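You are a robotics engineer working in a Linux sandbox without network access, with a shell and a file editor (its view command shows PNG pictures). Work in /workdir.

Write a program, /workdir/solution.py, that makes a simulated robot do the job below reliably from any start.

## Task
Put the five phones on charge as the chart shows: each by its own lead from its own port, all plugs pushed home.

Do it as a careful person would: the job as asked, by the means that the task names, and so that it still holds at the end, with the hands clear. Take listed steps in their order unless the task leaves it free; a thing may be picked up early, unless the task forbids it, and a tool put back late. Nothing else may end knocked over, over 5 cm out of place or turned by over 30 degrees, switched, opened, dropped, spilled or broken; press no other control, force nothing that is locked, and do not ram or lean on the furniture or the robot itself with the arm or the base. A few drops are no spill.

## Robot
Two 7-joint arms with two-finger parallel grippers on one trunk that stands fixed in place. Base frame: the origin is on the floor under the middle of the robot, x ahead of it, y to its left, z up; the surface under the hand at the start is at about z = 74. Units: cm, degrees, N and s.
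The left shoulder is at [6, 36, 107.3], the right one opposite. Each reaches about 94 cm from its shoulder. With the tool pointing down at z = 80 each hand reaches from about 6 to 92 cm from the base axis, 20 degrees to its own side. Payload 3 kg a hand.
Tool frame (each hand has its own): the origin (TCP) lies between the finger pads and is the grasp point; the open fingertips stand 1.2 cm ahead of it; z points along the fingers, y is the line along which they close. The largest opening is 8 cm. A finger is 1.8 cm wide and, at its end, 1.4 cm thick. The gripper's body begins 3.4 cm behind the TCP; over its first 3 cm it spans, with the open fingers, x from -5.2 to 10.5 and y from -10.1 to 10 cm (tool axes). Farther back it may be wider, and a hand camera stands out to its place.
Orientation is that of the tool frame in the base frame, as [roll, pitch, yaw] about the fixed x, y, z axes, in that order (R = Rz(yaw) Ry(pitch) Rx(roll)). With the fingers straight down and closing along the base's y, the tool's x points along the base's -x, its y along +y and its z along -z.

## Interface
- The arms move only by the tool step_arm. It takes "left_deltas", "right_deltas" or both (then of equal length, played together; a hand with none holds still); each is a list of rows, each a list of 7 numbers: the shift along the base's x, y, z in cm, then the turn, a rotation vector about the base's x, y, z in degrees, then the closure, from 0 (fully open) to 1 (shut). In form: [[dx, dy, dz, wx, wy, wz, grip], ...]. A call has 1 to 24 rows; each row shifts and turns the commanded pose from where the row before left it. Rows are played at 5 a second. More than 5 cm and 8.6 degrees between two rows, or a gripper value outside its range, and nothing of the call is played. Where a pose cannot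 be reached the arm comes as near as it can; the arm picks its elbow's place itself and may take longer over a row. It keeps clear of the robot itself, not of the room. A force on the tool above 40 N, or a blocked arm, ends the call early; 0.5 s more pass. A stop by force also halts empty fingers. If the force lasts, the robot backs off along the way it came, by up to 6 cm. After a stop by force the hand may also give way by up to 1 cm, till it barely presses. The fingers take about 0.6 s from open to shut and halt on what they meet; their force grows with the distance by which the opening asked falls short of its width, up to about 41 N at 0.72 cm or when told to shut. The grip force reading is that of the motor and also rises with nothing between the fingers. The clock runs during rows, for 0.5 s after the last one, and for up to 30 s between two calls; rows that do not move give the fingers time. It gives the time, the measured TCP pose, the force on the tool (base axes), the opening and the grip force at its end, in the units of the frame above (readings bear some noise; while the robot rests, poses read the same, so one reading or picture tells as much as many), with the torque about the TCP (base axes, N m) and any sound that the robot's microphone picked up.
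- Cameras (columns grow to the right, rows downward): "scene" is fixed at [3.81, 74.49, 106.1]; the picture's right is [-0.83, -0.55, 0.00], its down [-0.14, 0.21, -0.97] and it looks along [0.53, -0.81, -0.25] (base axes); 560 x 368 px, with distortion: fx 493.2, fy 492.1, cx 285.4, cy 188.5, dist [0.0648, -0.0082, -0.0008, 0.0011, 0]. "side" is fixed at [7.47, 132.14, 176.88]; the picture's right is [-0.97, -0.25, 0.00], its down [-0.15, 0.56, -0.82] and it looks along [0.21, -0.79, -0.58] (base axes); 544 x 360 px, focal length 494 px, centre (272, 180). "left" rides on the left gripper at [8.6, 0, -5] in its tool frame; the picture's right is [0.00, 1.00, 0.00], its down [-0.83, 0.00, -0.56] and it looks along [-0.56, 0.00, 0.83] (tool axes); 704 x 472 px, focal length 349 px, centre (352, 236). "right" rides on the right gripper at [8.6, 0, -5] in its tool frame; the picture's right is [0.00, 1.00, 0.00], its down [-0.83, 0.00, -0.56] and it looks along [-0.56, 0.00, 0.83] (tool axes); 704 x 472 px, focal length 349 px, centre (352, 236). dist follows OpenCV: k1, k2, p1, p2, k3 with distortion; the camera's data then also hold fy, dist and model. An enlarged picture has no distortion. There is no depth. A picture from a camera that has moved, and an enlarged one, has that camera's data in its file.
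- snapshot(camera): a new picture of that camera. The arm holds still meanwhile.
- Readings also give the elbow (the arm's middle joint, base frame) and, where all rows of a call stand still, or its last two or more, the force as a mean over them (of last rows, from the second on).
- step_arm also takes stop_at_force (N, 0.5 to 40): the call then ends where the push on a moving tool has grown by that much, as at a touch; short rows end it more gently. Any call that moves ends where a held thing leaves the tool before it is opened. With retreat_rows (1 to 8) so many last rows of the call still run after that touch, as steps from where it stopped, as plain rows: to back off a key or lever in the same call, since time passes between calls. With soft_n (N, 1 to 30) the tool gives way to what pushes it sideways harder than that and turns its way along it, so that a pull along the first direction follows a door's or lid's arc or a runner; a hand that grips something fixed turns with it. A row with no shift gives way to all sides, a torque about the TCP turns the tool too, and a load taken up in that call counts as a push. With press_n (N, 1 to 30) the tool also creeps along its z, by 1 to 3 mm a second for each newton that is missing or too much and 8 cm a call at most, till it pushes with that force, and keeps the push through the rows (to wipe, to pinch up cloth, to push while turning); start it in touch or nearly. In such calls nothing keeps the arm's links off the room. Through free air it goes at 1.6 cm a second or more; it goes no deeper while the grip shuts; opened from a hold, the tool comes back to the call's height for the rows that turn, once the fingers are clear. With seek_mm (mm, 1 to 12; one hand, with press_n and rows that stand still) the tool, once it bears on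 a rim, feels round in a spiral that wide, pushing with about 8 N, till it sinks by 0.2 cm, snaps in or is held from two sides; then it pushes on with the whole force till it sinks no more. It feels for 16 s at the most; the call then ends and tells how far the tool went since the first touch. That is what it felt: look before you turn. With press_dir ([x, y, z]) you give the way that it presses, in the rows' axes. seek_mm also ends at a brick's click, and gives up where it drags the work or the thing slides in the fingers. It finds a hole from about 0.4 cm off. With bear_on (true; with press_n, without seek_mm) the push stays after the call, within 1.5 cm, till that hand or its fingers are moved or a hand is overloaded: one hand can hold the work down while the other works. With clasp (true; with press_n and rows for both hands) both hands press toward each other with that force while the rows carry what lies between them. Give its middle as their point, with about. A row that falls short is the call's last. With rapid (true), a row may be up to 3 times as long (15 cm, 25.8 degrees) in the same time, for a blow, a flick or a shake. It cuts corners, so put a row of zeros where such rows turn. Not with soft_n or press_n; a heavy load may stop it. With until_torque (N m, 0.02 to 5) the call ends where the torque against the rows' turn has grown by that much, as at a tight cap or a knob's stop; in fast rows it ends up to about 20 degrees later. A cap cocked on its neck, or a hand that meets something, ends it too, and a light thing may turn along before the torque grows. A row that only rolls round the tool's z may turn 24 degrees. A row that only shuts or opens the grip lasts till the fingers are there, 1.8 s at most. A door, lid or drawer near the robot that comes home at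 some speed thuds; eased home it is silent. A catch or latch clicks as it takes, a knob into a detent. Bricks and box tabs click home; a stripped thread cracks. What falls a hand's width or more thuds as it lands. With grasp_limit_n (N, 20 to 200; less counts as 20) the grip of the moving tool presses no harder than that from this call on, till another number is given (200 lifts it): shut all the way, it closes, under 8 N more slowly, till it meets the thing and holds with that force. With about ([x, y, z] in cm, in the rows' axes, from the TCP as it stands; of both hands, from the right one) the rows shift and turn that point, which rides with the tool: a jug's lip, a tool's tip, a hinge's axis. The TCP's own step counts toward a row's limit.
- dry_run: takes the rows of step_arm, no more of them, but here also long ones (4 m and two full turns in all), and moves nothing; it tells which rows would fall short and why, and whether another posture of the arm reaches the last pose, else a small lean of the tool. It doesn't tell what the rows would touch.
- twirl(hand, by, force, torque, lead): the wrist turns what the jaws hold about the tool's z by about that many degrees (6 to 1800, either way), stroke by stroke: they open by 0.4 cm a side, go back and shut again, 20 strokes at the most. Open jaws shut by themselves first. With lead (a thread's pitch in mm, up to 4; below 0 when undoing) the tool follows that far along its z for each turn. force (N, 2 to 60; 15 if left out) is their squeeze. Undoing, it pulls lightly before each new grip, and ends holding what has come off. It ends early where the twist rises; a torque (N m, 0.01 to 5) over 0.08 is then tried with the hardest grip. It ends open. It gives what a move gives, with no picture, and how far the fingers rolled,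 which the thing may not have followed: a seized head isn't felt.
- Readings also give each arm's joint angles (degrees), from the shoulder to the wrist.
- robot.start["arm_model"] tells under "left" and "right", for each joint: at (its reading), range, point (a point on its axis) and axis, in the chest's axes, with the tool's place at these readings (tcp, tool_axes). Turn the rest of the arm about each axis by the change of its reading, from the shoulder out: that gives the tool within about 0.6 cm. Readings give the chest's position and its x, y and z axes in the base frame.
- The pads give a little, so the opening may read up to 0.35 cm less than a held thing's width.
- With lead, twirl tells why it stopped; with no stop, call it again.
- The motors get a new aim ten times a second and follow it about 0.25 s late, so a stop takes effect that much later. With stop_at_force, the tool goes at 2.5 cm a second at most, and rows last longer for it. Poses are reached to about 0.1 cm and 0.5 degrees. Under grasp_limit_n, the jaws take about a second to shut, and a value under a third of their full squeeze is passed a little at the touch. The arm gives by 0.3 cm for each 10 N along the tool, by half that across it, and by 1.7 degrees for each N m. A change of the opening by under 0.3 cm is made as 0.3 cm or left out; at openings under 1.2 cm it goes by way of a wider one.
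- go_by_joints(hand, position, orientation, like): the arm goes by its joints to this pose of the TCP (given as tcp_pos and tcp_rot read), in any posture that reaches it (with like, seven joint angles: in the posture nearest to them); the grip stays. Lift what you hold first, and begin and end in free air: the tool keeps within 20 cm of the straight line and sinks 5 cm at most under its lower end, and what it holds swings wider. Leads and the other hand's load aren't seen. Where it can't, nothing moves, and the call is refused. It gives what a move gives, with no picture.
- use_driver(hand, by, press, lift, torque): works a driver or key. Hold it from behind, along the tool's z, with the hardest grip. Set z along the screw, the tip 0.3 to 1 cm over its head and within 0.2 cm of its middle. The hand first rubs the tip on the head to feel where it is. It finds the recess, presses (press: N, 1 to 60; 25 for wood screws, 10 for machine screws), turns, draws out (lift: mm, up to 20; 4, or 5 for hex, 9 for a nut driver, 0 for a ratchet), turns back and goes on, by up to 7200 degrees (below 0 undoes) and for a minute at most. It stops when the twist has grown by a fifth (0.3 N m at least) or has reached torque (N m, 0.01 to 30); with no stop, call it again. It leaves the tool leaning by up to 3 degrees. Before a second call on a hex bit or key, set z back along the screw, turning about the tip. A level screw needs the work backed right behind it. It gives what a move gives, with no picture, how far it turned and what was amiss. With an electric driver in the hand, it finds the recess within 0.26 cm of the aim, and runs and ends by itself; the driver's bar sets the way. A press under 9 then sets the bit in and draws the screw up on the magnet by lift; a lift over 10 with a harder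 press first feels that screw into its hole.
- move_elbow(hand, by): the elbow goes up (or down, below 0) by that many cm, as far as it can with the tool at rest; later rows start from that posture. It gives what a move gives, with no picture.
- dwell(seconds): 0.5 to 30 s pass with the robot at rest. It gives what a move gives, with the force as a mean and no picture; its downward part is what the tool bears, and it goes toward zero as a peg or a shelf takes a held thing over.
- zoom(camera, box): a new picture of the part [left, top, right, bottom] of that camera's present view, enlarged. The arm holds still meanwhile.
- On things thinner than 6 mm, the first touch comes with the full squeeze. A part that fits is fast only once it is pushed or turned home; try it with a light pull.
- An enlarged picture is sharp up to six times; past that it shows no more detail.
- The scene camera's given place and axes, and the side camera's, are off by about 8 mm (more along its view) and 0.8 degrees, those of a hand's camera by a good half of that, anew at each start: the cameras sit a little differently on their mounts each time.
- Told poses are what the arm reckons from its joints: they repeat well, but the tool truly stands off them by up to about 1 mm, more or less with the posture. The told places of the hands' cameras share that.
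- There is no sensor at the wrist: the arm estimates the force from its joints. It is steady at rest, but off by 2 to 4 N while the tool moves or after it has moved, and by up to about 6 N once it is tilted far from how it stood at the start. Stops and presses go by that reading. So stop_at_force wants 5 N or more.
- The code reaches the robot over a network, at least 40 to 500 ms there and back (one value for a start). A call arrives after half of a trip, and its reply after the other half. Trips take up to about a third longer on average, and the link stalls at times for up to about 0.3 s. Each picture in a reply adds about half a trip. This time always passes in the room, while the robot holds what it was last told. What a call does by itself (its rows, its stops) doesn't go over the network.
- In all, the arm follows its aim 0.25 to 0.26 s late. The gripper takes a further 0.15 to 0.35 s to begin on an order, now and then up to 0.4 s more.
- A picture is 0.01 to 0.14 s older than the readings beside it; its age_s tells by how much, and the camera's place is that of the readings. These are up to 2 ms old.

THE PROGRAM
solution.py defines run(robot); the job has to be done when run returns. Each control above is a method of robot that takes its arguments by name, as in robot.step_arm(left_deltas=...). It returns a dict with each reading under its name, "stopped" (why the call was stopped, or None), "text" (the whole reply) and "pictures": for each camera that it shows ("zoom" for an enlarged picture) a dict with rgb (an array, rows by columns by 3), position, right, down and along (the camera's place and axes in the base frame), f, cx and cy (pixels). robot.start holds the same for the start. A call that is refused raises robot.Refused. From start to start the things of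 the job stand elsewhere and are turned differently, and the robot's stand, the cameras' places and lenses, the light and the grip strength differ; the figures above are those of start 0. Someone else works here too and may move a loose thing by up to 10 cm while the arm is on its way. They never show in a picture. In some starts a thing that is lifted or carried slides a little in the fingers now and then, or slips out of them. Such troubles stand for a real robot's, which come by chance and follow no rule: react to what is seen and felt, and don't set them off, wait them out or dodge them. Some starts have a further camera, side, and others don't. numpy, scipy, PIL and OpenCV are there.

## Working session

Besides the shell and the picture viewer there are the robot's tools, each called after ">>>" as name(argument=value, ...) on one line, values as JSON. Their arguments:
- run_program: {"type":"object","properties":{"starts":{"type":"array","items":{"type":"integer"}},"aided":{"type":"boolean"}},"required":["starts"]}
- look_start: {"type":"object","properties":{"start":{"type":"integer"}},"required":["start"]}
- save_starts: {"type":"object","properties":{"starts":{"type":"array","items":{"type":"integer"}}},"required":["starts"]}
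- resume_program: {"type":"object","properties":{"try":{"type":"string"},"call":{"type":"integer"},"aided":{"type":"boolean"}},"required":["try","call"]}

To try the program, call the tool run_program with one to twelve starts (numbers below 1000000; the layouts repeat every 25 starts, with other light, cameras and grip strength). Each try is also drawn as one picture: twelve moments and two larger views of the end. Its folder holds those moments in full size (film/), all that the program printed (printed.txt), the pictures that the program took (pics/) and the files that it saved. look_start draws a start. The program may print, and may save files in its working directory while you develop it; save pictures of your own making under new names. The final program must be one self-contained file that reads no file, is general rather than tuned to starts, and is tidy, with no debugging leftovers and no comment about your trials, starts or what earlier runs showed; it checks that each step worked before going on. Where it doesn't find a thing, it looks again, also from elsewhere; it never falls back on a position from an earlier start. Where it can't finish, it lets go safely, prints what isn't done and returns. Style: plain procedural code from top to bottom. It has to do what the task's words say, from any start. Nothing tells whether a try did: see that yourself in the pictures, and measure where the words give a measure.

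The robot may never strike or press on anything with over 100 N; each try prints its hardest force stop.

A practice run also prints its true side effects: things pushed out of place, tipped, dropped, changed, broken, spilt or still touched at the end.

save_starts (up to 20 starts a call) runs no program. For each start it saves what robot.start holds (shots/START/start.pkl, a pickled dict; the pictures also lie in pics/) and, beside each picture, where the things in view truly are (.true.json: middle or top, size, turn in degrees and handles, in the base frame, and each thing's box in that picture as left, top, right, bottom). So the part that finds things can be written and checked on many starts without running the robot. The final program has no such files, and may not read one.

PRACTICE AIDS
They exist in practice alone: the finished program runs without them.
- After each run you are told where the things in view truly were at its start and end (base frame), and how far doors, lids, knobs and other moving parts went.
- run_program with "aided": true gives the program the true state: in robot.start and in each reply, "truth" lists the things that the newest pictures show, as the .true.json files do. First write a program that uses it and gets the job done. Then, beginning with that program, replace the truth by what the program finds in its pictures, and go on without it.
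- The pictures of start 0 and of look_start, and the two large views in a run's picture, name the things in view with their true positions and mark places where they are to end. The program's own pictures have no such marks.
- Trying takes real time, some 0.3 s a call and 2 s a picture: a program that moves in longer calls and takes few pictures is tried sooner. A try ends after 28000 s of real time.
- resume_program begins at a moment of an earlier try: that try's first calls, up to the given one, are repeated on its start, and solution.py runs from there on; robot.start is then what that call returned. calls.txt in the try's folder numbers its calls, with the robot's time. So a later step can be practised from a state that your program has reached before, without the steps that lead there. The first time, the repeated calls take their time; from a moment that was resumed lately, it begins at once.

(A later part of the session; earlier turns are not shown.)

View /workdir/view/a.png

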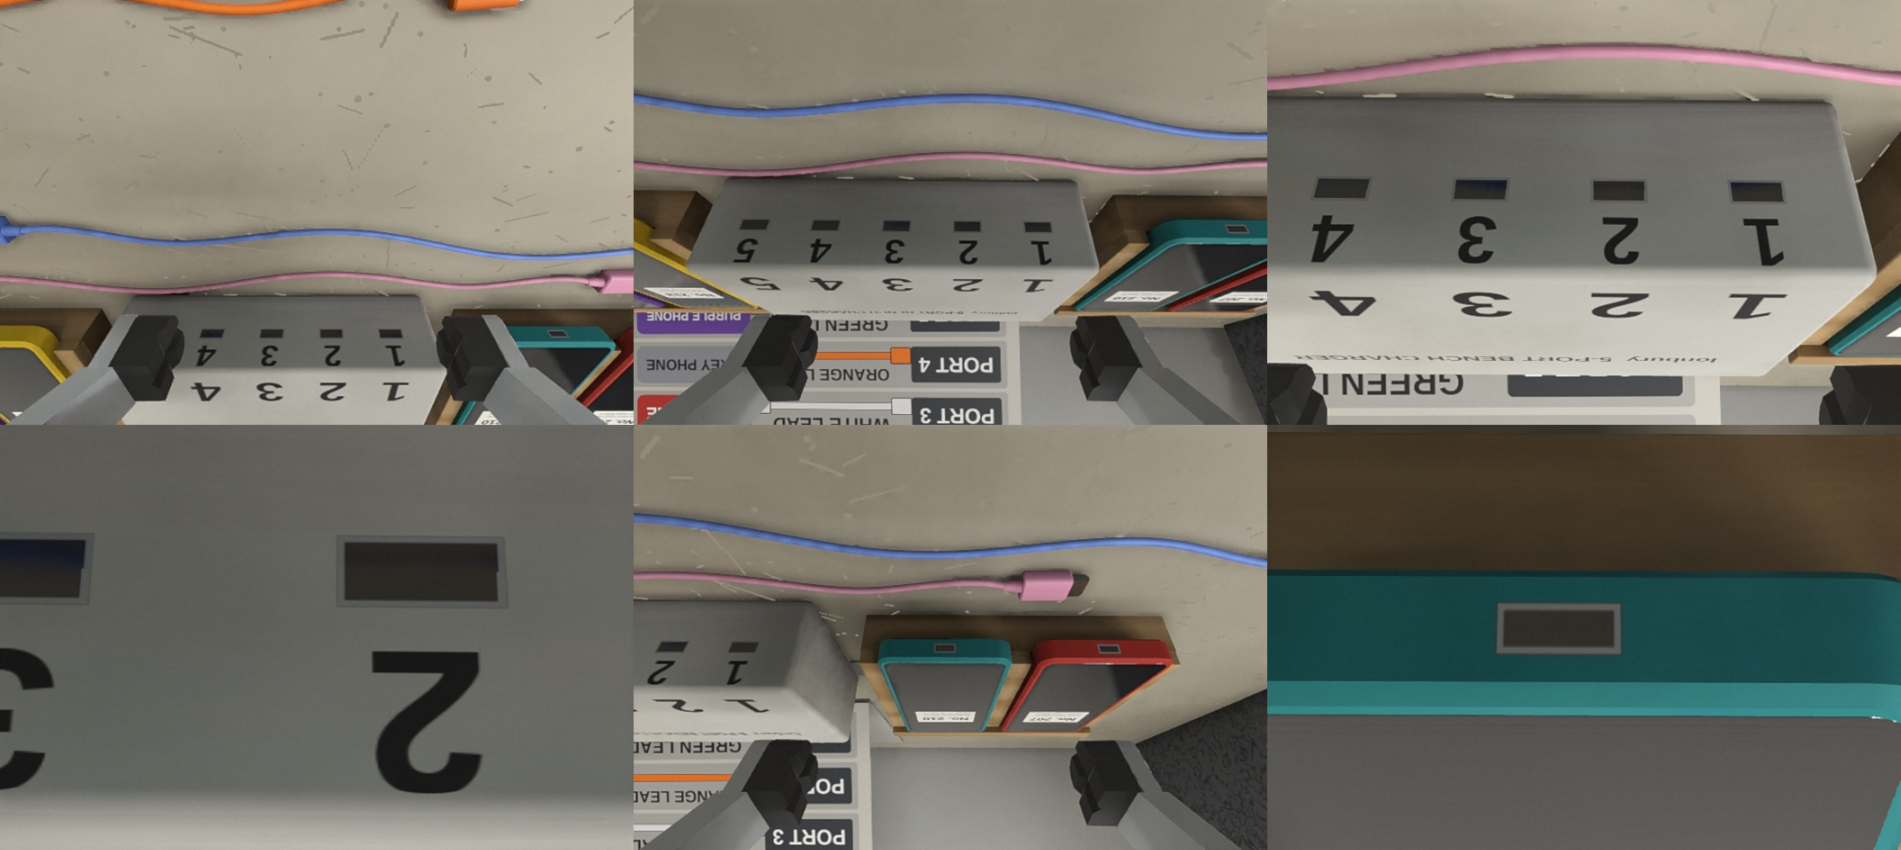

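View /workdir/view/b.png

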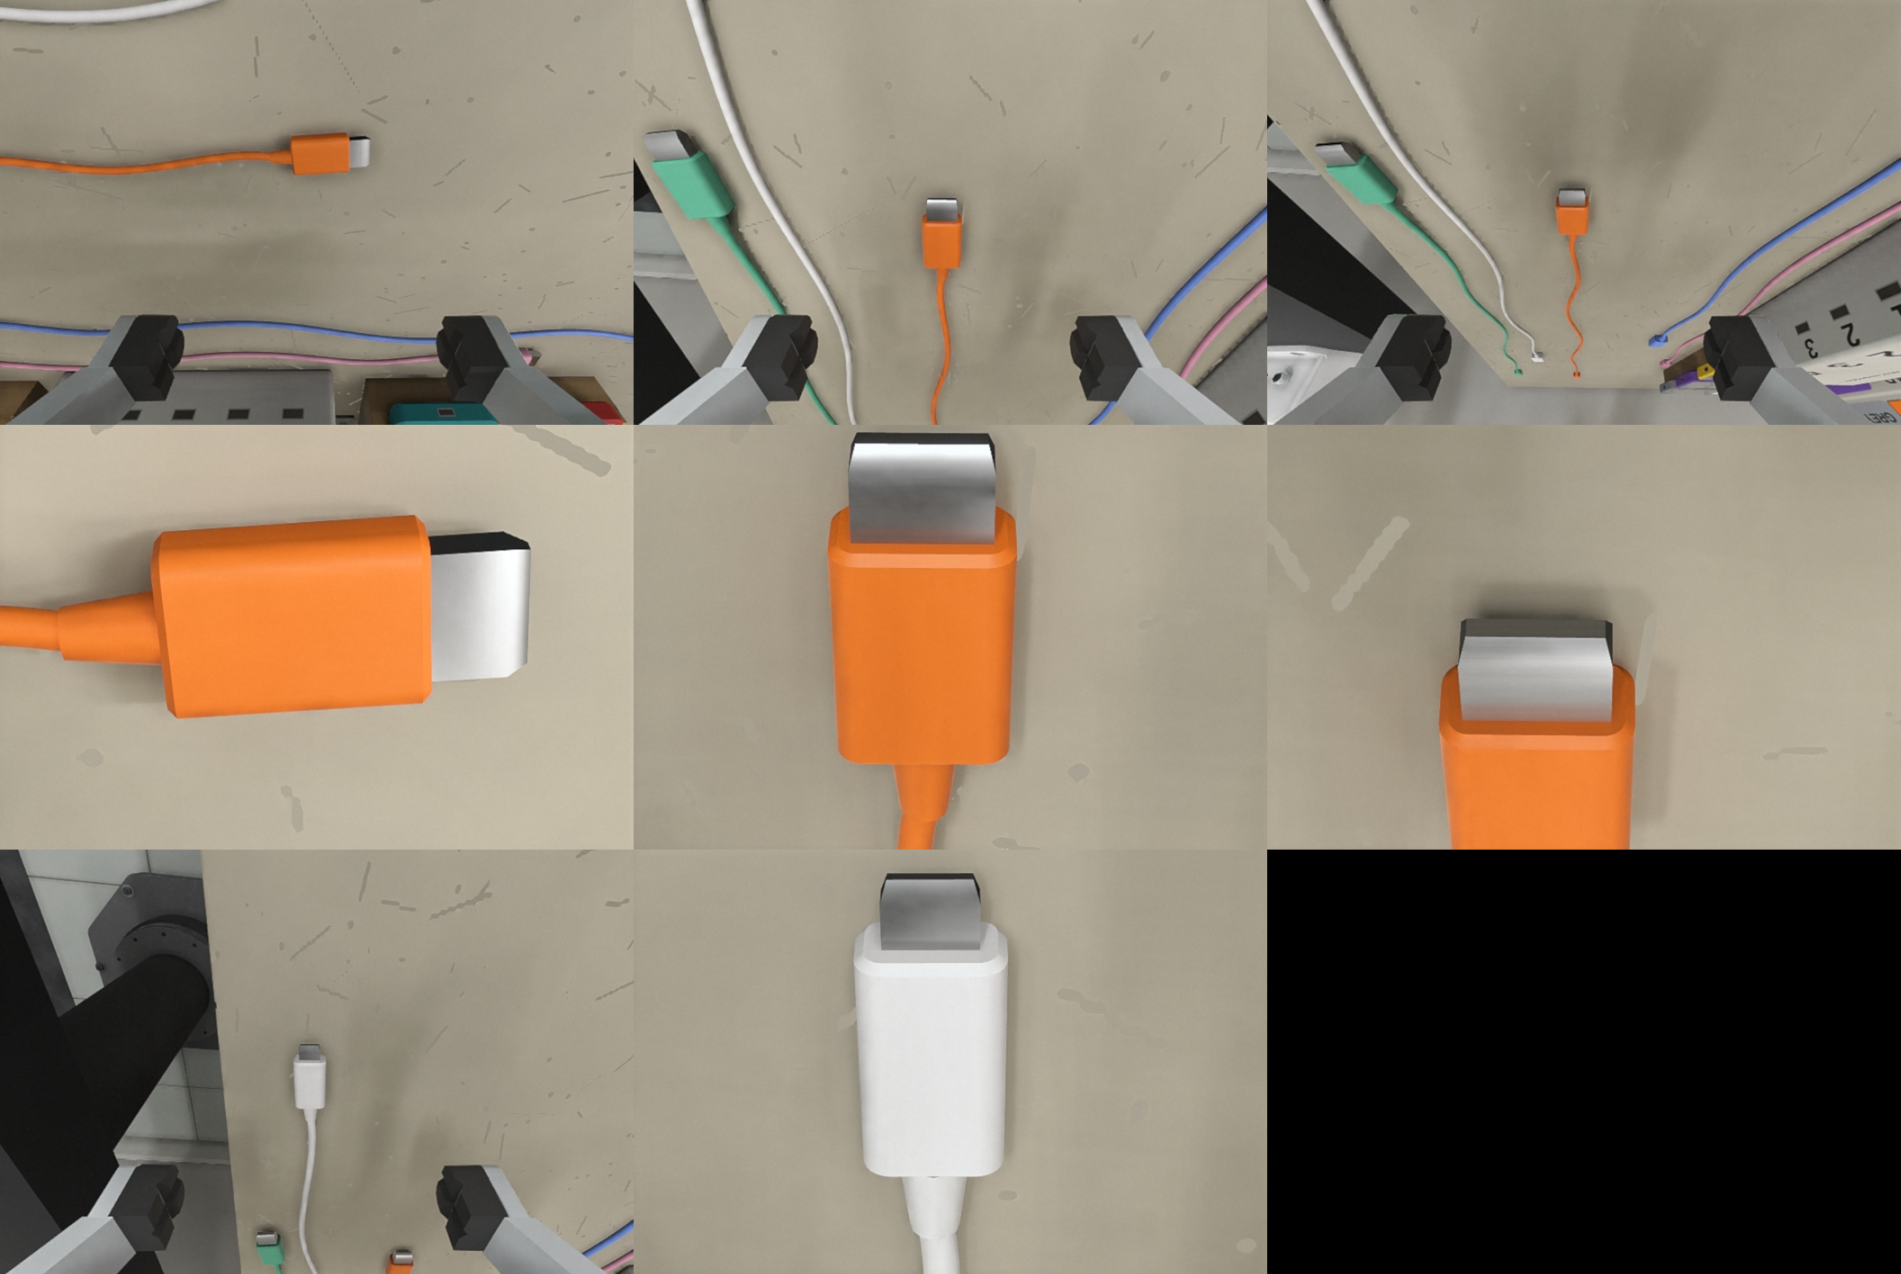

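```bash
cd /workdir; cat > geo.py <<'E'
import numpy as np, pickle, cv2
def L(f): return pickle.load(open(f,'rb'))
def ray(p,u,v):
    d=p['along']+p['right']*(u-p['cx'])/p['f']+p['down']*(v-p['cy'])/p['f']; return d/np.linalg.norm(d)
def tri(obs):
    A=np.zeros((3,3));b=np.zeros(3)
    for p,u,v in obs:
        d=ray(p,u,v); M=np.eye(3)-np.outer(d,d); A+=M; b+=M@p['position']
    return np.linalg.solve(A,b)
def onz(p,u,v,z):
    d=ray(p,u,v); return p['position']+d*(z-p['position'][2])/d[2]
def onx(p,u,v,x):
    d=ray(p,u,v); return p['position']+d*(x-p['position'][0])/d[0]
def project(pic, P):
    d=np.asarray(P,float)-pic['position']
    z=d@pic['along']
    return np.stack([pic['cx']+pic['f']*(d@pic['right'])/z, pic['cy']+pic['f']*(d@pic['down'])/z],-1)
np.set_printoptions(precision=2,suppress=True,linewidth=160)
E
python3 - <<'E'
from geo import *
D='runs/003_start0/'
a,b,c,d,b1,c1,d1,e1,g1,b2=[L(D+n+'.pkl') for n in 'a b c d b1 c1 d1 e1 g1 b2'.split()]
def m(x,y,col,row): return ((x/0.9-704*col),(y/0.9-472*row))
print({k:v for k,v in b1.items() if k!='rgb'})
P1=tri([(a,*m(391,334,0,0)),(b,*m(1038,227,1,0)),(c,*m(743,647,1,1))]);print('port1',P1)
P2=tri([(a,*m(331,334,0,0)),(b,*m(967,226,1,0)),(c,*m(672,647,1,1))]);print('port2',P2)
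P3=tri([(a,*m(272,334,0,0)),(b,*m(897,225.5,1,0))]);print('port3',P3)
print('teal',tri([(a,*m(557,334,0,0)),(b,*m(1237,229,1,0)),(c,*m(944.5,648.5,1,1))]))
x=P2[0]
for n,q in dict(p1=(1038,227),p2=(967,226),p3=(897,225.5),p4=(825,225),p5=(755,224),bot=(900,181),top=(900,266),left=(1098,266),right=(690,266)).items(): print(n,onx(b,*m(*q,1,0),x))
print('portA rim',[onx(b2,*m(*q,0,1),x) for q in [(337,535),(508,608)]], 'hole',[onx(b2,*m(*q,0,1),x) for q in [(344,542),(500,601)]])
print('portC rim',[onx(c1,*m(*q,2,1),56.5) for q in [(1497,603),(1620,654)]], 'hole',[onx(c1,*m(*q,2,1),56.5) for q in [(1503,609),(1614,648)]])
print('phone',[onx(c1,*m(*q,2,1),56.5) for q in [(1560,572),(1560,683)]])
print('flat', [onz(d1,*m(*q,0,1),z) for q,z in [((160,630),74.9),((431,615),74.9),((529,605),74.6),((60,635),74.5),((431,560),74.65),((431,682),74.65)]])
print('flat e', [onz(e1,*m(*q,1,1),z) for q,z in [((923,764),74.9),((923,555),74.9),((923,443),74.6),((850,500),74.65),((996,500),74.65),((831,600),74.7),((1015,600),74.7)]])
print('oval', [onz(g1,*m(*q,1,2),z) for q,z in [((933,1176),74.8),((931,964),74.8),((930,879),74.5),((880,920),74.5),((980,920),74.5),((857,1000),74.6),((1006,1000),74.6),((937,1238),74.5)]])
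E
```

```text
{'position': array([42.09,  0.05, 84.95]), 'right': array([ 0.,  1., -0.]), 'down': array([0.52, 0.  , 0.86]), 'along': array([ 0.86, -0.  , -0.52]), 'f': 681.9, 'cx': 354.0, 'cy': 181.2, 'age_s': 0.037}
port1 [56.08  4.43 77.34]
port2 [56.08  0.82 77.32]
port3 [57.34 -2.95 76.59]
teal [56.29 14.64 77.28]
p1 [56.08  4.44 77.34]
p2 [56.08  0.85 77.29]
p3 [56.08 -2.71 77.28]
p4 [56.08 -6.37 77.26]
p5 [56.08 -9.95 77.22]
bot [56.08 -2.8  74.47]
top [56.08 -2.36 79.46]
left [56.08  6.98 79.42]
right [ 56.08 -12.28  79.5 ]
portA rim [array([56.08,  0.14, 76.96]), array([56.08,  1.6 , 77.67])] hole [array([56.08,  0.2 , 77.03]), array([56.08,  1.54, 77.61])]
portC rim [array([56.5 , 14.11, 76.81]), array([56.5 , 15.21, 77.33])] hole [array([56.5 , 14.17, 76.87]), array([56.5 , 15.16, 77.27])]
phone [array([56.5 , 14.68, 76.48]), array([56.5 , 14.68, 77.61])]
flat [array([38.91,  4.97, 74.9 ]), array([38.78,  7.38, 74.9 ]), array([38.82,  8.3 , 74.6 ]), array([39.13,  4.02, 74.5 ]), array([38.37,  7.38, 74.65]), array([39.55,  7.45, 74.65])]
flat e [array([39.02,  5.25, 74.9 ]), array([38.89,  7.67, 74.9 ]), array([38.83,  8.6 , 74.6 ]), array([38.24,  8.02, 74.65]), array([39.47,  8.11, 74.65]), array([38.11,  6.98, 74.7 ]), array([39.73,  7.1 , 74.7 ])]
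oval [array([31.19, 21.78, 74.8 ]), array([31.  , 24.19, 74.8 ]), array([30.94, 24.85, 74.5 ]), array([30.54, 24.4 , 74.5 ]), array([31.39, 24.47, 74.5 ]), array([30.38, 23.61, 74.6 ]), array([31.69, 23.72, 74.6 ]), array([31.3 , 20.67, 74.5 ])]
```

View /workdir/runs/003_start0/film.png

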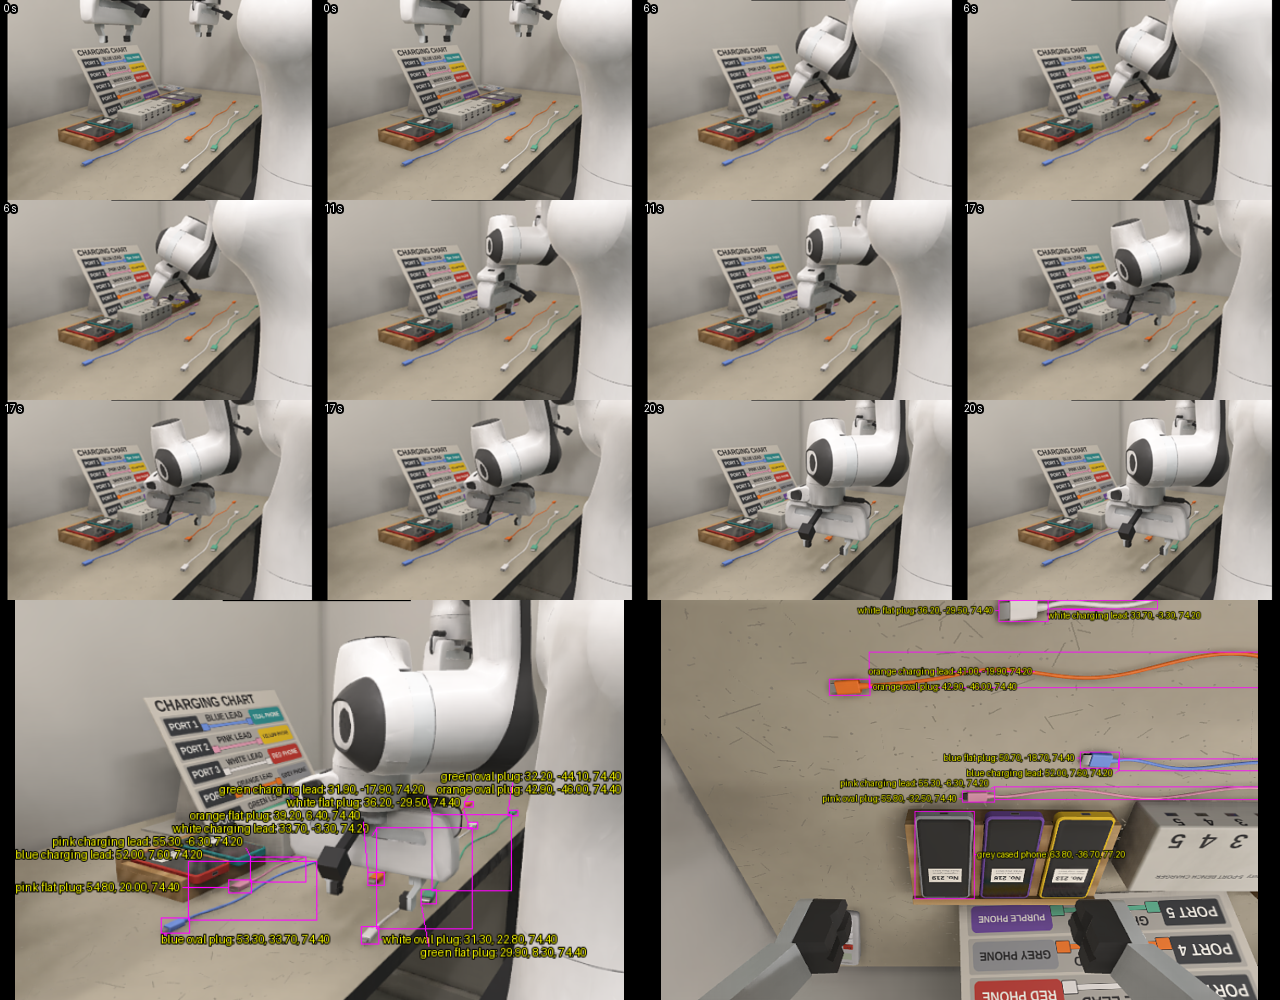

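```bash
cd /workdir; python3 - <<'E'
import pickle,cv2,json,glob,numpy as np
off=dict(teal=0,red=8.4,yellow=-34.8,purple=-43.2,grey=-51.6)
for s in range(25):
    T={}
    for f in glob.glob(f'shots/{s}/pics/*.true.json'):
        for t in json.load(open(f))['things']: T[t['name']]=t
    ph=[n for n in T if 'phone' in n][0]
    c=T[ph]['centre']; fx=c[0]-7.3; y0=c[1]-off[ph.split()[0]]-14.9
    out=f'{s:2d} front {fx:5.1f} y0 {y0:5.1f} '
    for col in 'blue pink white orange green'.split():
        out+='| '
        for k in ('flat','oval'):
            t=T.get(f'{col} {k} plug')
            out+= f"{t['centre'][0]-fx:5.1f},{t['centre'][1]-y0:5.1f}{'^' if t['centre'][2]>74.5 or t['tilt']<88 else ' '}" if t else '     ?      '
    print(out)
E
```

```text
 0 front  56.5 y0   0.0 |  -5.8,-18.7  -3.2, 33.7 |  -1.7, 20.0  -0.7,-32.5 | -20.3,-29.5 -25.2, 22.8 | -17.3,  6.4 -13.6,-46.0 | -26.6,  8.3 -24.3,-44.1 
 1 front  56.5 y0  10.0 |   0.7,-27.1  -1.8, 25.3 |  -9.0, 12.6  -6.4,-39.8 | -20.6,-17.9 -24.6, 34.5 | -14.9, 17.4 -13.4,-35.1 | -23.5, 12.0 -21.5,-40.5 
 2 front  51.5 y0   5.0 |  -2.8,-17.5 -14.3, 33.7 |  -7.0, 17.6  -4.2,-34.8 | -14.7,-29.0 -15.3, 23.3 | -16.9, 14.9 -11.6,-37.2 | -22.3, 21.6 -20.9,-30.9 
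 3 front  56.5 y0  10.0 | -14.3,-22.5 -14.6, 29.2 |  -0.8, 16.4  -5.8,-35.8 | -21.9,-22.2 -11.4, 29.3 |  -5.5, 22.9  -7.4,-29.5 | -25.3, 12.9 -22.7,-39.5 
 4 front  61.5 y0   5.0 | -11.5,-22.7^ -7.2, 29.6 |  -9.9,  7.7^ -2.3,-44.1 |  -8.0,-39.9 -19.9, 11.2 |  -0.5, 20.9 -11.2,-29.9^| -21.8, 18.0 -24.2,-34.4 
 5 front  61.5 y0  10.0 |  -6.5,-25.3 -13.7, 26.3 | -10.2, 17.0  -8.2,-35.3 | -22.3,-29.0 -17.4, 23.1 |  -6.2, 10.3 -17.2,-40.6 | -17.5, 11.1 -13.5,-41.0 
 6 front  56.5 y0   5.0 | -10.6,-27.8 -16.5, 23.8 |  -5.7, 14.0 -12.8,-37.9 |  -6.1,-20.6 -16.7, 30.6 |  -5.4, 20.0 -18.1,-30.8^| -25.0,  2.7 -11.5,-48.0 
 7 front  66.5 y0  -5.0 |  -7.3,-29.2 -10.1, 23.2 |  -8.3, 15.3 -12.8,-36.9 | -23.1,-20.8 -17.1, 31.4 | -20.2, 24.1 -18.5,-28.3 | -14.5, 23.1 -22.8,-28.7 
 8 front  61.5 y0  15.0 | -11.4,-24.5  -7.6, 27.7 | -10.4, 17.2^ -0.9,-34.4 | -21.7,-25.7 -22.6, 26.8 | -16.4, 26.4  -5.2,-24.3 | -26.1, 13.0 -26.5,-39.5 
 9 front  66.5 y0  15.0 | -14.5,-27.4  -8.1, 24.3 | -10.6, 16.7 -11.0,-35.8 | -18.9,-42.2 -22.1,  9.8 | -16.8, 17.7 -16.9,-34.1 | -11.9, 26.2 -22.5,-25.0 
10 front  61.5 y0   5.0 |  -6.6,-26.0 -15.1, 25.5 |  -4.0, 24.7   0.7,-27.6 |  -5.0,-17.8 -12.4, 33.9 |  -5.5, 14.8 -11.4,-36.9 | -24.3, 11.1 -25.4,-41.4 
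11 front  66.5 y0  10.0 |  -7.8,-22.5  -8.0, 28.4 | -10.0, 11.0  -1.4,-40.2 | -19.3,-20.1 -12.7, 31.9 | -16.8, 26.0 -15.9,-25.7 | -24.9, 10.3 -26.1,-42.2 
12 front  61.5 y0   0.0 |  -2.3,-32.0  -2.6, 20.4 |  -7.8, 19.9  -8.3,-32.6 | -23.1,-26.4^-24.1, 24.8 |  -1.0, 10.3^-11.0,-41.2 | -25.1, 16.3^-20.6,-35.6 
13 front  66.5 y0   5.0 |  -6.2,-24.2^-14.5, 27.0 |  -9.4, 20.8  -4.3,-31.3 | -12.0,-38.1  -6.4, 13.8 | -24.5, 25.0 -17.9,-27.1 | -26.9,  7.5 -22.1,-44.6 
14 front  61.5 y0  10.0 | -12.6,-39.2  -5.3, 12.6 | -16.4, 24.8  -4.4,-25.6 | -19.0,-24.8 -21.1, 27.6 | -18.1, 14.0 -20.5,-38.2 | -24.8, 12.4 -23.9,-40.1 
15 front  51.5 y0  -5.0 |   0.4,-41.0  -2.4, 11.4 | -12.1, 28.0  -7.9,-24.2 | -10.8,-37.5  -7.6, 14.8 |  -5.1, 26.1  -2.7,-26.3 | -22.5,  5.6 -15.5,-46.4 
16 front  61.5 y0   0.0 | -11.3,-18.8  -9.1, 33.7 |  -3.3, 22.2  -0.1,-30.0 | -26.2,-28.8 -19.9, 23.2 |   0.5, 12.2  -9.7,-39.3 | -16.0, 21.8 -21.1,-30.4 
17 front  51.5 y0   0.0 |  -0.9,-20.8  -7.1, 31.3 | -14.6, 28.0  -8.0,-22.6 | -11.2,-38.6 -20.5, 12.9 |  -8.4, 25.5 -14.4,-26.4 | -17.8, 22.1 -19.4,-30.1 
18 front  71.5 y0   5.0 |  -3.0,-24.5 -13.6, 26.8 |  -4.5, 18.7^-11.8,-33.1 | -14.3,-21.2  -8.5, 30.5 |  -3.9, 28.0  -6.6,-23.9 | -24.3,  8.6 -16.5,-43.3 
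19 front  51.5 y0  -5.0 | -13.4,-36.4 -11.5, 16.0 |  -3.0, 23.5  -7.3,-28.4^| -20.5,-17.9  -9.6, 33.4 |  -3.5,  6.1 -10.0,-45.5 | -22.7, 13.2 -21.1,-39.2 
20 front  61.5 y0   5.0 | -14.7,-29.2  -6.9, 22.6 |  -4.1, 13.0   0.0,-39.3 |  -7.2,-28.7 -14.2, 22.4 | -16.9,  5.6 -11.3,-46.6 | -26.1,  7.9 -22.2,-44.5 
21 front  71.5 y0   0.0 | -13.9,-18.5^ -6.1, 33.4 |  -3.0, 14.3  -1.0,-38.1 | -26.3,-29.7 -24.0, 22.7 | -14.2, 19.2 -11.1,-33.2 | -25.9,  5.1^-13.3,-45.8 
22 front  56.5 y0   0.0 | -12.6,-24.0  -6.8, 28.2 |  -3.5, 21.4  -5.0,-31.1 | -10.2,-36.1  -6.7, 16.2 | -19.0, 27.9 -18.2,-24.6 | -23.3,  8.2 -19.0,-44.1 
23 front  51.5 y0  15.0 |  -4.2,-36.1  -5.0, 15.9 |  -0.1, 25.8  -7.3,-25.3 | -18.1,-23.6 -24.0, 28.6 | -18.9, 25.5 -14.1,-26.7 | -24.1,  6.9 -16.0,-44.9 
24 front  51.5 y0  10.0 |  -4.9,-25.6  -9.7, 26.3 |  -5.5, 21.6  -8.6,-30.0^| -19.8,-28.2 -25.2, 23.6 |  -4.3,  5.5 -11.9,-46.4 | -15.7, 17.2 -23.3,-33.1 
```

```bash
cd /workdir; cat base.py > solution.py; cat >> solution.py <<'E'
def show(tag,h='left'):
    r=G.last
    print(tag, r['t'], r[h+'_tcp_pos'], r[h+'_tcp_rot'], 'F',r[h+'_force'],'T',r[h+'_wrist_torque'],'w',r[h+'_gripper_width'],r[h+'_gripper_force'],r['stopped'], {k:v for k,v in r.items() if not k.startswith(('left','right','chest')) and k not in('t','text','truth','pictures','stopped')})
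def truth(name):
    r=G.robot.snapshot(camera='scene')
    for t in r['truth']:
        if name in t['name'] and 'plug' in t['name']: print('   ',t['name'],t['centre'],t['yaw'],t['tilt'],t['foot_top_z'])
def run(robot):
    init(robot)
    move('right',[40,-30,95],down())
    move('left',[53.3,33.6,82],down(87),grip=0.65); show('above')
    snap('left','a')
    move('left',[53.3,33.6,76.5]); show('low')
    for i in range(3):
        step('left',[[0,0,-0.4,0,0,0,0.65]]); show('down')
    snap('left','b')
    step('left',[[0,0,0,0,0,0,1.0]]); G.grip['left']=1; show('shut')
    p=snap('left','c'); zoom('left',[352-90,370-60,352+90,370+60],'c1'); truth('blue')
    move('left',[50,30,81]); show('lift'); truth('blue')
    move('left',[52,14.9,81],down(0)); show('front'); truth('blue')
    move('left',[53.5,14.9,78.1],down(0)); show('front'); truth('blue')
    p=snap('left','d'); zoom('left',[352-90,390-60,352+90,390+60],'d1')
    move('right',[50,-12,84],down(60,15)); show('r','right')
    p=snap('right','e'); c=project(p,[55,14.9,77.2]); zoom('right',[c[0]-60,c[1]-40,c[0]+60,c[1]+40],'e1')
    for i in range(14):
        r=step('left',[[0.2,0,0,0,0,0,1]]); show('in')
        if r['left_force'][0]<-28: break
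    print(r['text'])
    truth('blue')
    zoom('left',[352-90,390-60,352+90,390+60],'f1'); zoom('right',[c[0]-60,c[1]-40,c[0]+60,c[1]+40],'f2')
    step('left',[[0,0,0,0,0,0,0.7]]); G.grip['left']=.7; show('open')
    p0,_=pose('left'); move('left',p0+[-1,0,5]); truth('blue')
    snap('left','g'); zoom('right',[c[0]-60,c[1]-40,c[0]+60,c[1]+40],'g2')
    move('left',[45,14,98]); snap('left','h')
E
```

```text
(no output)
```

>>> run_program(starts=[0], aided=true)

```text
start 0: the program ran to its end; ended at 42 s after 46 calls; force stops 0; side effects: none; picture: runs/004_start0/film.png
truly, at the start (base frame, cm): blue charging lead middle [52.0, 7.6, 74.2]; blue flat plug middle [50.7, -18.7, 74.4], turned 177.0 degrees; blue oval plug middle [53.3, 33.7, 74.4], turned -3.0 degrees; pink charging lead middle [55.3, -6.3, 74.2]; pink flat plug middle [54.8, 20.0, 74.4], turned 1.0 degrees; pink oval plug middle [55.8, -32.5, 74.4], turned -179.0 degrees; white charging lead middle [33.7, -3.3, 74.2]; white flat plug middle [36.2, -29.5, 74.4], turned -175.0 degrees; white oval plug middle [31.3, 22.8, 74.4], turned 5.0 degrees; orange charging lead middle [41.0, -19.9, 74.2]; orange flat plug middle [39.2, 6.4, 74.4], turned 4.0 degrees; orange oval plug middle [42.9, -46.0, 74.4], turned -176.0 degrees; green charging lead middle [31.9, -17.9, 74.2]; green flat plug middle [29.9, 8.3, 74.4], turned 10.0 degrees; green oval plug middle [32.2, -44.1, 74.4], turned 180.0 degrees; teal cased phone middle [63.8, 14.9, 77.2], turned -90.0 degrees
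truly, at the end (base frame, cm): blue charging lead middle [50.2, -0.2, 74.7]; blue flat plug middle [50.4, -23.0, 74.4], turned 150.0 degrees; blue oval plug middle [55.2, 14.9, 77.2], turned -90.0 degrees; pink charging lead middle [55.3, -6.3, 74.2]; pink flat plug middle [54.8, 20.0, 74.4], turned 1.0 degrees; pink oval plug middle [55.8, -32.5, 74.4], turned -179.0 degrees; white charging lead middle [33.7, -3.3, 74.2]; white flat plug middle [36.2, -29.5, 74.4], turned -175.0 degrees; white oval plug middle [31.3, 22.8, 74.4], turned 5.0 degrees; orange charging lead middle [41.0, -19.9, 74.2]; orange flat plug middle [39.2, 6.4, 74.4], turned 4.0 degrees; orange oval plug middle [42.9, -46.0, 74.4], turned -176.0 degrees; green charging lead middle [31.9, -17.9, 74.2]; green flat plug middle [29.9, 8.3, 74.4], turned 10.0 degrees; green oval plug middle [32.2, -44.1, 74.4], turned 180.0 degrees; yellow cased phone middle [63.8, -19.9, 77.2], turned -90.0 degrees
.6 [53.87, 15.02, 78.04] [-180.0, 0.0, -180.0] F [-0.7, 0.1, -1.5] T [-0.18, -0.05, -0.11] w 1.18 41.1 None {}
in 24.6 [54.11, 14.95, 78.04] [-180.0, 0.0, -180.0] F [-1.2, 1.3, -0.5] T [-0.33, -0.18, -0.1] w 1.18 41.2 None {}
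in 25.5 [54.3, 14.98, 78.02] [-180.0, -0.1, -180.0] F [-0.6, 0.2, -1.1] T [-0.23, 0.03, -0.11] w 1.18 40.8 None {}
in 26.5 [54.45, 14.95, 78.01] [-180.0, 0.0, -180.0] F [-3.0, -0.1, -1.2] T [-0.2, -0.07, -0.04] w 1.18 41.2 None {}
in 27.5 [54.53, 14.96, 78.02] [-180.0, -0.1, 179.9] F [-6.7, -0.7, 0.4] T [-0.14, -0.06, -0.03] w 1.18 41.6 None {}
in 28.4 [54.58, 14.94, 78.01] [179.9, -0.2, 179.9] F [-9.4, 1.7, 2.5] T [-0.3, -0.05, 0.03] w 1.18 40.9 None {}
in 29.3 [54.73, 14.93, 78.03] [179.9, -0.3, 179.8] F [-13.4, 0.4, 4.1] T [-0.2, -0.04, 0.0] w 1.18 41.0 None {}
in 30.3 [54.79, 14.9, 78.01] [179.9, -0.4, 179.8] F [-16.3, 1.6, 3.6] T [-0.29, -0.11, 0.0] w 1.18 41.1 None {}
in 31.2 [55.09, 14.89, 78.03] [179.9, -0.3, 179.8] F [-13.1, 1.7, 1.7] T [-0.31, 0.02, -0.12] w 1.18 40.4 None {'heard': 'snap'}
in 32.2 [55.09, 14.89, 78.03] [179.8, -0.5, 179.8] F [-16.7, 3.1, 3.1] T [-0.29, 0.04, -0.11] w 1.18 41.2 None {}
in 33.1 [55.1, 14.88, 78.03] [179.8, -0.6, 179.7] F [-22.4, 3.3, 4.7] T [-0.29, 0.06, -0.1] w 1.18 40.8 None {}
in 34.1 [55.11, 14.88, 78.04] [179.7, -0.8, 179.7] F [-28.3, 3.4, 6.7] T [-0.29, 0.08, -0.1] w 1.18 41.1 None {}
t: 34.1
left_tcp_pos: [55.11, 14.88, 78.04]
left_tcp_rot: [179.7, -0.8, 179.7]
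left_force: [-28.3, 3.4, 6.7]
left_wrist_torque: [-0.29, 0.08, -0.1]
left_gripper_width: 1.18
left_gripper_force: 41.1
left_joint angles: [11.3, 29.5, 10.5, 127.9, -12.5, 24.4, 31.7]
left_elbow: [27.89, 30.09, 130.81]
right_tcp_pos: [50.0, -12.03, 84.08]
right_tcp_rot: [180.0, 15.1, -120.1]
right_force: [-0.1, 0.1, -0.5]
right_wrist_torque: [0.09, -0.05, 0.0]
right_gripper_width: 8.02
right_gripper_force: 0.1
right_joint angles: [16.0, 15.7, 14.1, 143.8, 26.0, 8.9, -56.0]
right_elbow: [21.1, -29.6, 135.59]
left joints allow a turn about the tool's z of: [270.0, -140.0]
chest position: [-0.09, -0.01, 107.31]
chest axes: [[1.0, 0.0, 0.0008], [0.0, 1.0, 0.0], [-0.0008, 0.0, 1.0]]
    blue flat plug [50.4, -23.0, 74.4] 150.0 90 [74.0, 74.9]
    blue oval plug [55.2, 14.9, 77.2] -90.0 90 [76.8, 77.6]
open 37.2 [55.09, 14.87, 78.05] [179.7, -0.8, 179.7] F [-1.2, 1.4, -1.2] T [-0.24, -0.17, -0.12] w 2.39 0.0 None {}
    blue flat plug [50.4, -23.0, 74.4] 150.0 90 [74.0, 74.9]
    blue oval plug [55.2, 14.9, 77.2] -90.0 90 [76.8, 77.6]
```

```bash
cd /workdir/runs/004_start0; head -24 printed.txt; python3 ../../mont.py ../../view/a.png 3 0.9 b.png c.png c1.png d.png d1.png e1.png f1.png f2.png g2.png g.png h.png e.png
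```

```text
above 4.4 [53.28, 33.54, 81.93] [179.8, -0.1, -92.9] F [0.6, 1.1, -0.7] T [-0.02, 0.19, -0.03] w 2.85 0.1 None {}
low 5.9 [53.31, 33.58, 76.51] [179.7, 0.0, -93.1] F [0.5, 0.9, 0.6] T [-0.16, 0.09, -0.1] w 2.85 0.0 None {}
down 6.8 [53.37, 33.6, 76.21] [179.8, 0.0, -93.1] F [0.0, 3.2, -0.6] T [-0.41, 0.04, -0.07] w 2.85 0.3 None {}
down 7.8 [53.36, 33.6, 75.77] [179.8, 0.0, -93.1] F [-0.9, 2.8, -0.3] T [-0.4, -0.05, -0.16] w 2.85 0.0 None {}
down 8.7 [53.37, 33.62, 75.3] [179.8, 0.0, -93.1] F [-0.1, 0.2, 0.6] T [-0.12, 0.02, -0.12] w 2.85 0.1 None {}
shut 10.4 [53.36, 33.62, 75.31] [179.8, 0.0, -93.1] F [-0.3, 0.2, 0.5] T [-0.11, 0.01, -0.13] w 1.18 40.5 None {}
    blue flat plug [50.7, -18.7, 74.4] 177.0 90 [74.0, 74.9]
    blue oval plug [53.4, 33.7, 74.5] -3.0 91 [74.0, 74.9]
lift 12.7 [49.97, 30.05, 81.01] [179.8, 0.0, -93.1] F [-0.1, 1.8, -1.5] T [-0.05, 0.08, -0.27] w 1.18 40.9 None {}
    blue flat plug [50.6, -20.2, 74.4] 178.0 90 [74.0, 74.9]
    blue oval plug [50.0, 30.1, 80.2] -3.0 91 [79.7, 80.6]
front 16.2 [51.96, 14.72, 81.06] [-180.0, 0.0, -180.0] F [0.3, 0.6, -0.5] T [-0.02, 0.09, -0.14] w 1.18 40.8 None {}
    blue flat plug [50.3, -22.9, 74.4] 154.0 90 [74.0, 74.9]
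    blue oval plug [52.1, 14.8, 80.2] -90.0 91 [79.7, 80.6]
front 17.5 [53.56, 14.98, 78.07] [-180.0, 0.0, -180.0] F [0.0, -0.6, 0.7] T [-0.15, 0.07, -0.07] w 1.18 40.9 None {}
    blue flat plug [50.4, -22.9, 74.4] 152.0 90 [74.0, 74.9]
    blue oval plug [53.7, 15.0, 77.2] -90.0 91 [76.7, 77.6]
r 21.0 [50.01, -11.99, 83.98] [180.0, 15.0, -119.9] F [0.2, -1.1, 0.4] T [0.28, 0.14, -0.08] w 8.02 0.2 None {}
in 22.7 [53.66, 15.0, 78.06] [-180.0, 0.0, -180.0] F [1.2, 1.4, -0.7] T [-0.32, 0.15, -0.12] w 1.18 41.4 None {}
in 23.6 [53.87, 15.02, 78.04] [-180.0, 0.0, -180.0] F [-0.7, 0.1, -1.5] T [-0.18, -0.05, -0.11] w 1.18 41.1 None {}
in 24.6 [54.11, 14.95, 78.04] [-180.0, 0.0, -180.0] F [-1.2, 1.3, -0.5] T [-0.33, -0.18, -0.1] w 1.18 41.2 None {}
in 25.5 [54.3, 14.98, 78.02] [-180.0, -0.1, -180.0] F [-0.6, 0.2, -1.1] T [-0.23, 0.03, -0.11] w 1.18 40.8 None {}
in 26.5 [54.45, 14.95, 78.01] [-180.0, 0.0, -180.0] F [-3.0, -0.1, -1.2] T [-0.2, -0.07, -0.04] w 1.18 41.2 None {}
in 27.5 [54.53, 14.96, 78.02] [-180.0, -0.1, 179.9] F [-6.7, -0.7, 0.4] T [-0.14, -0.06, -0.03] w 1.18 41.6 None {}
```

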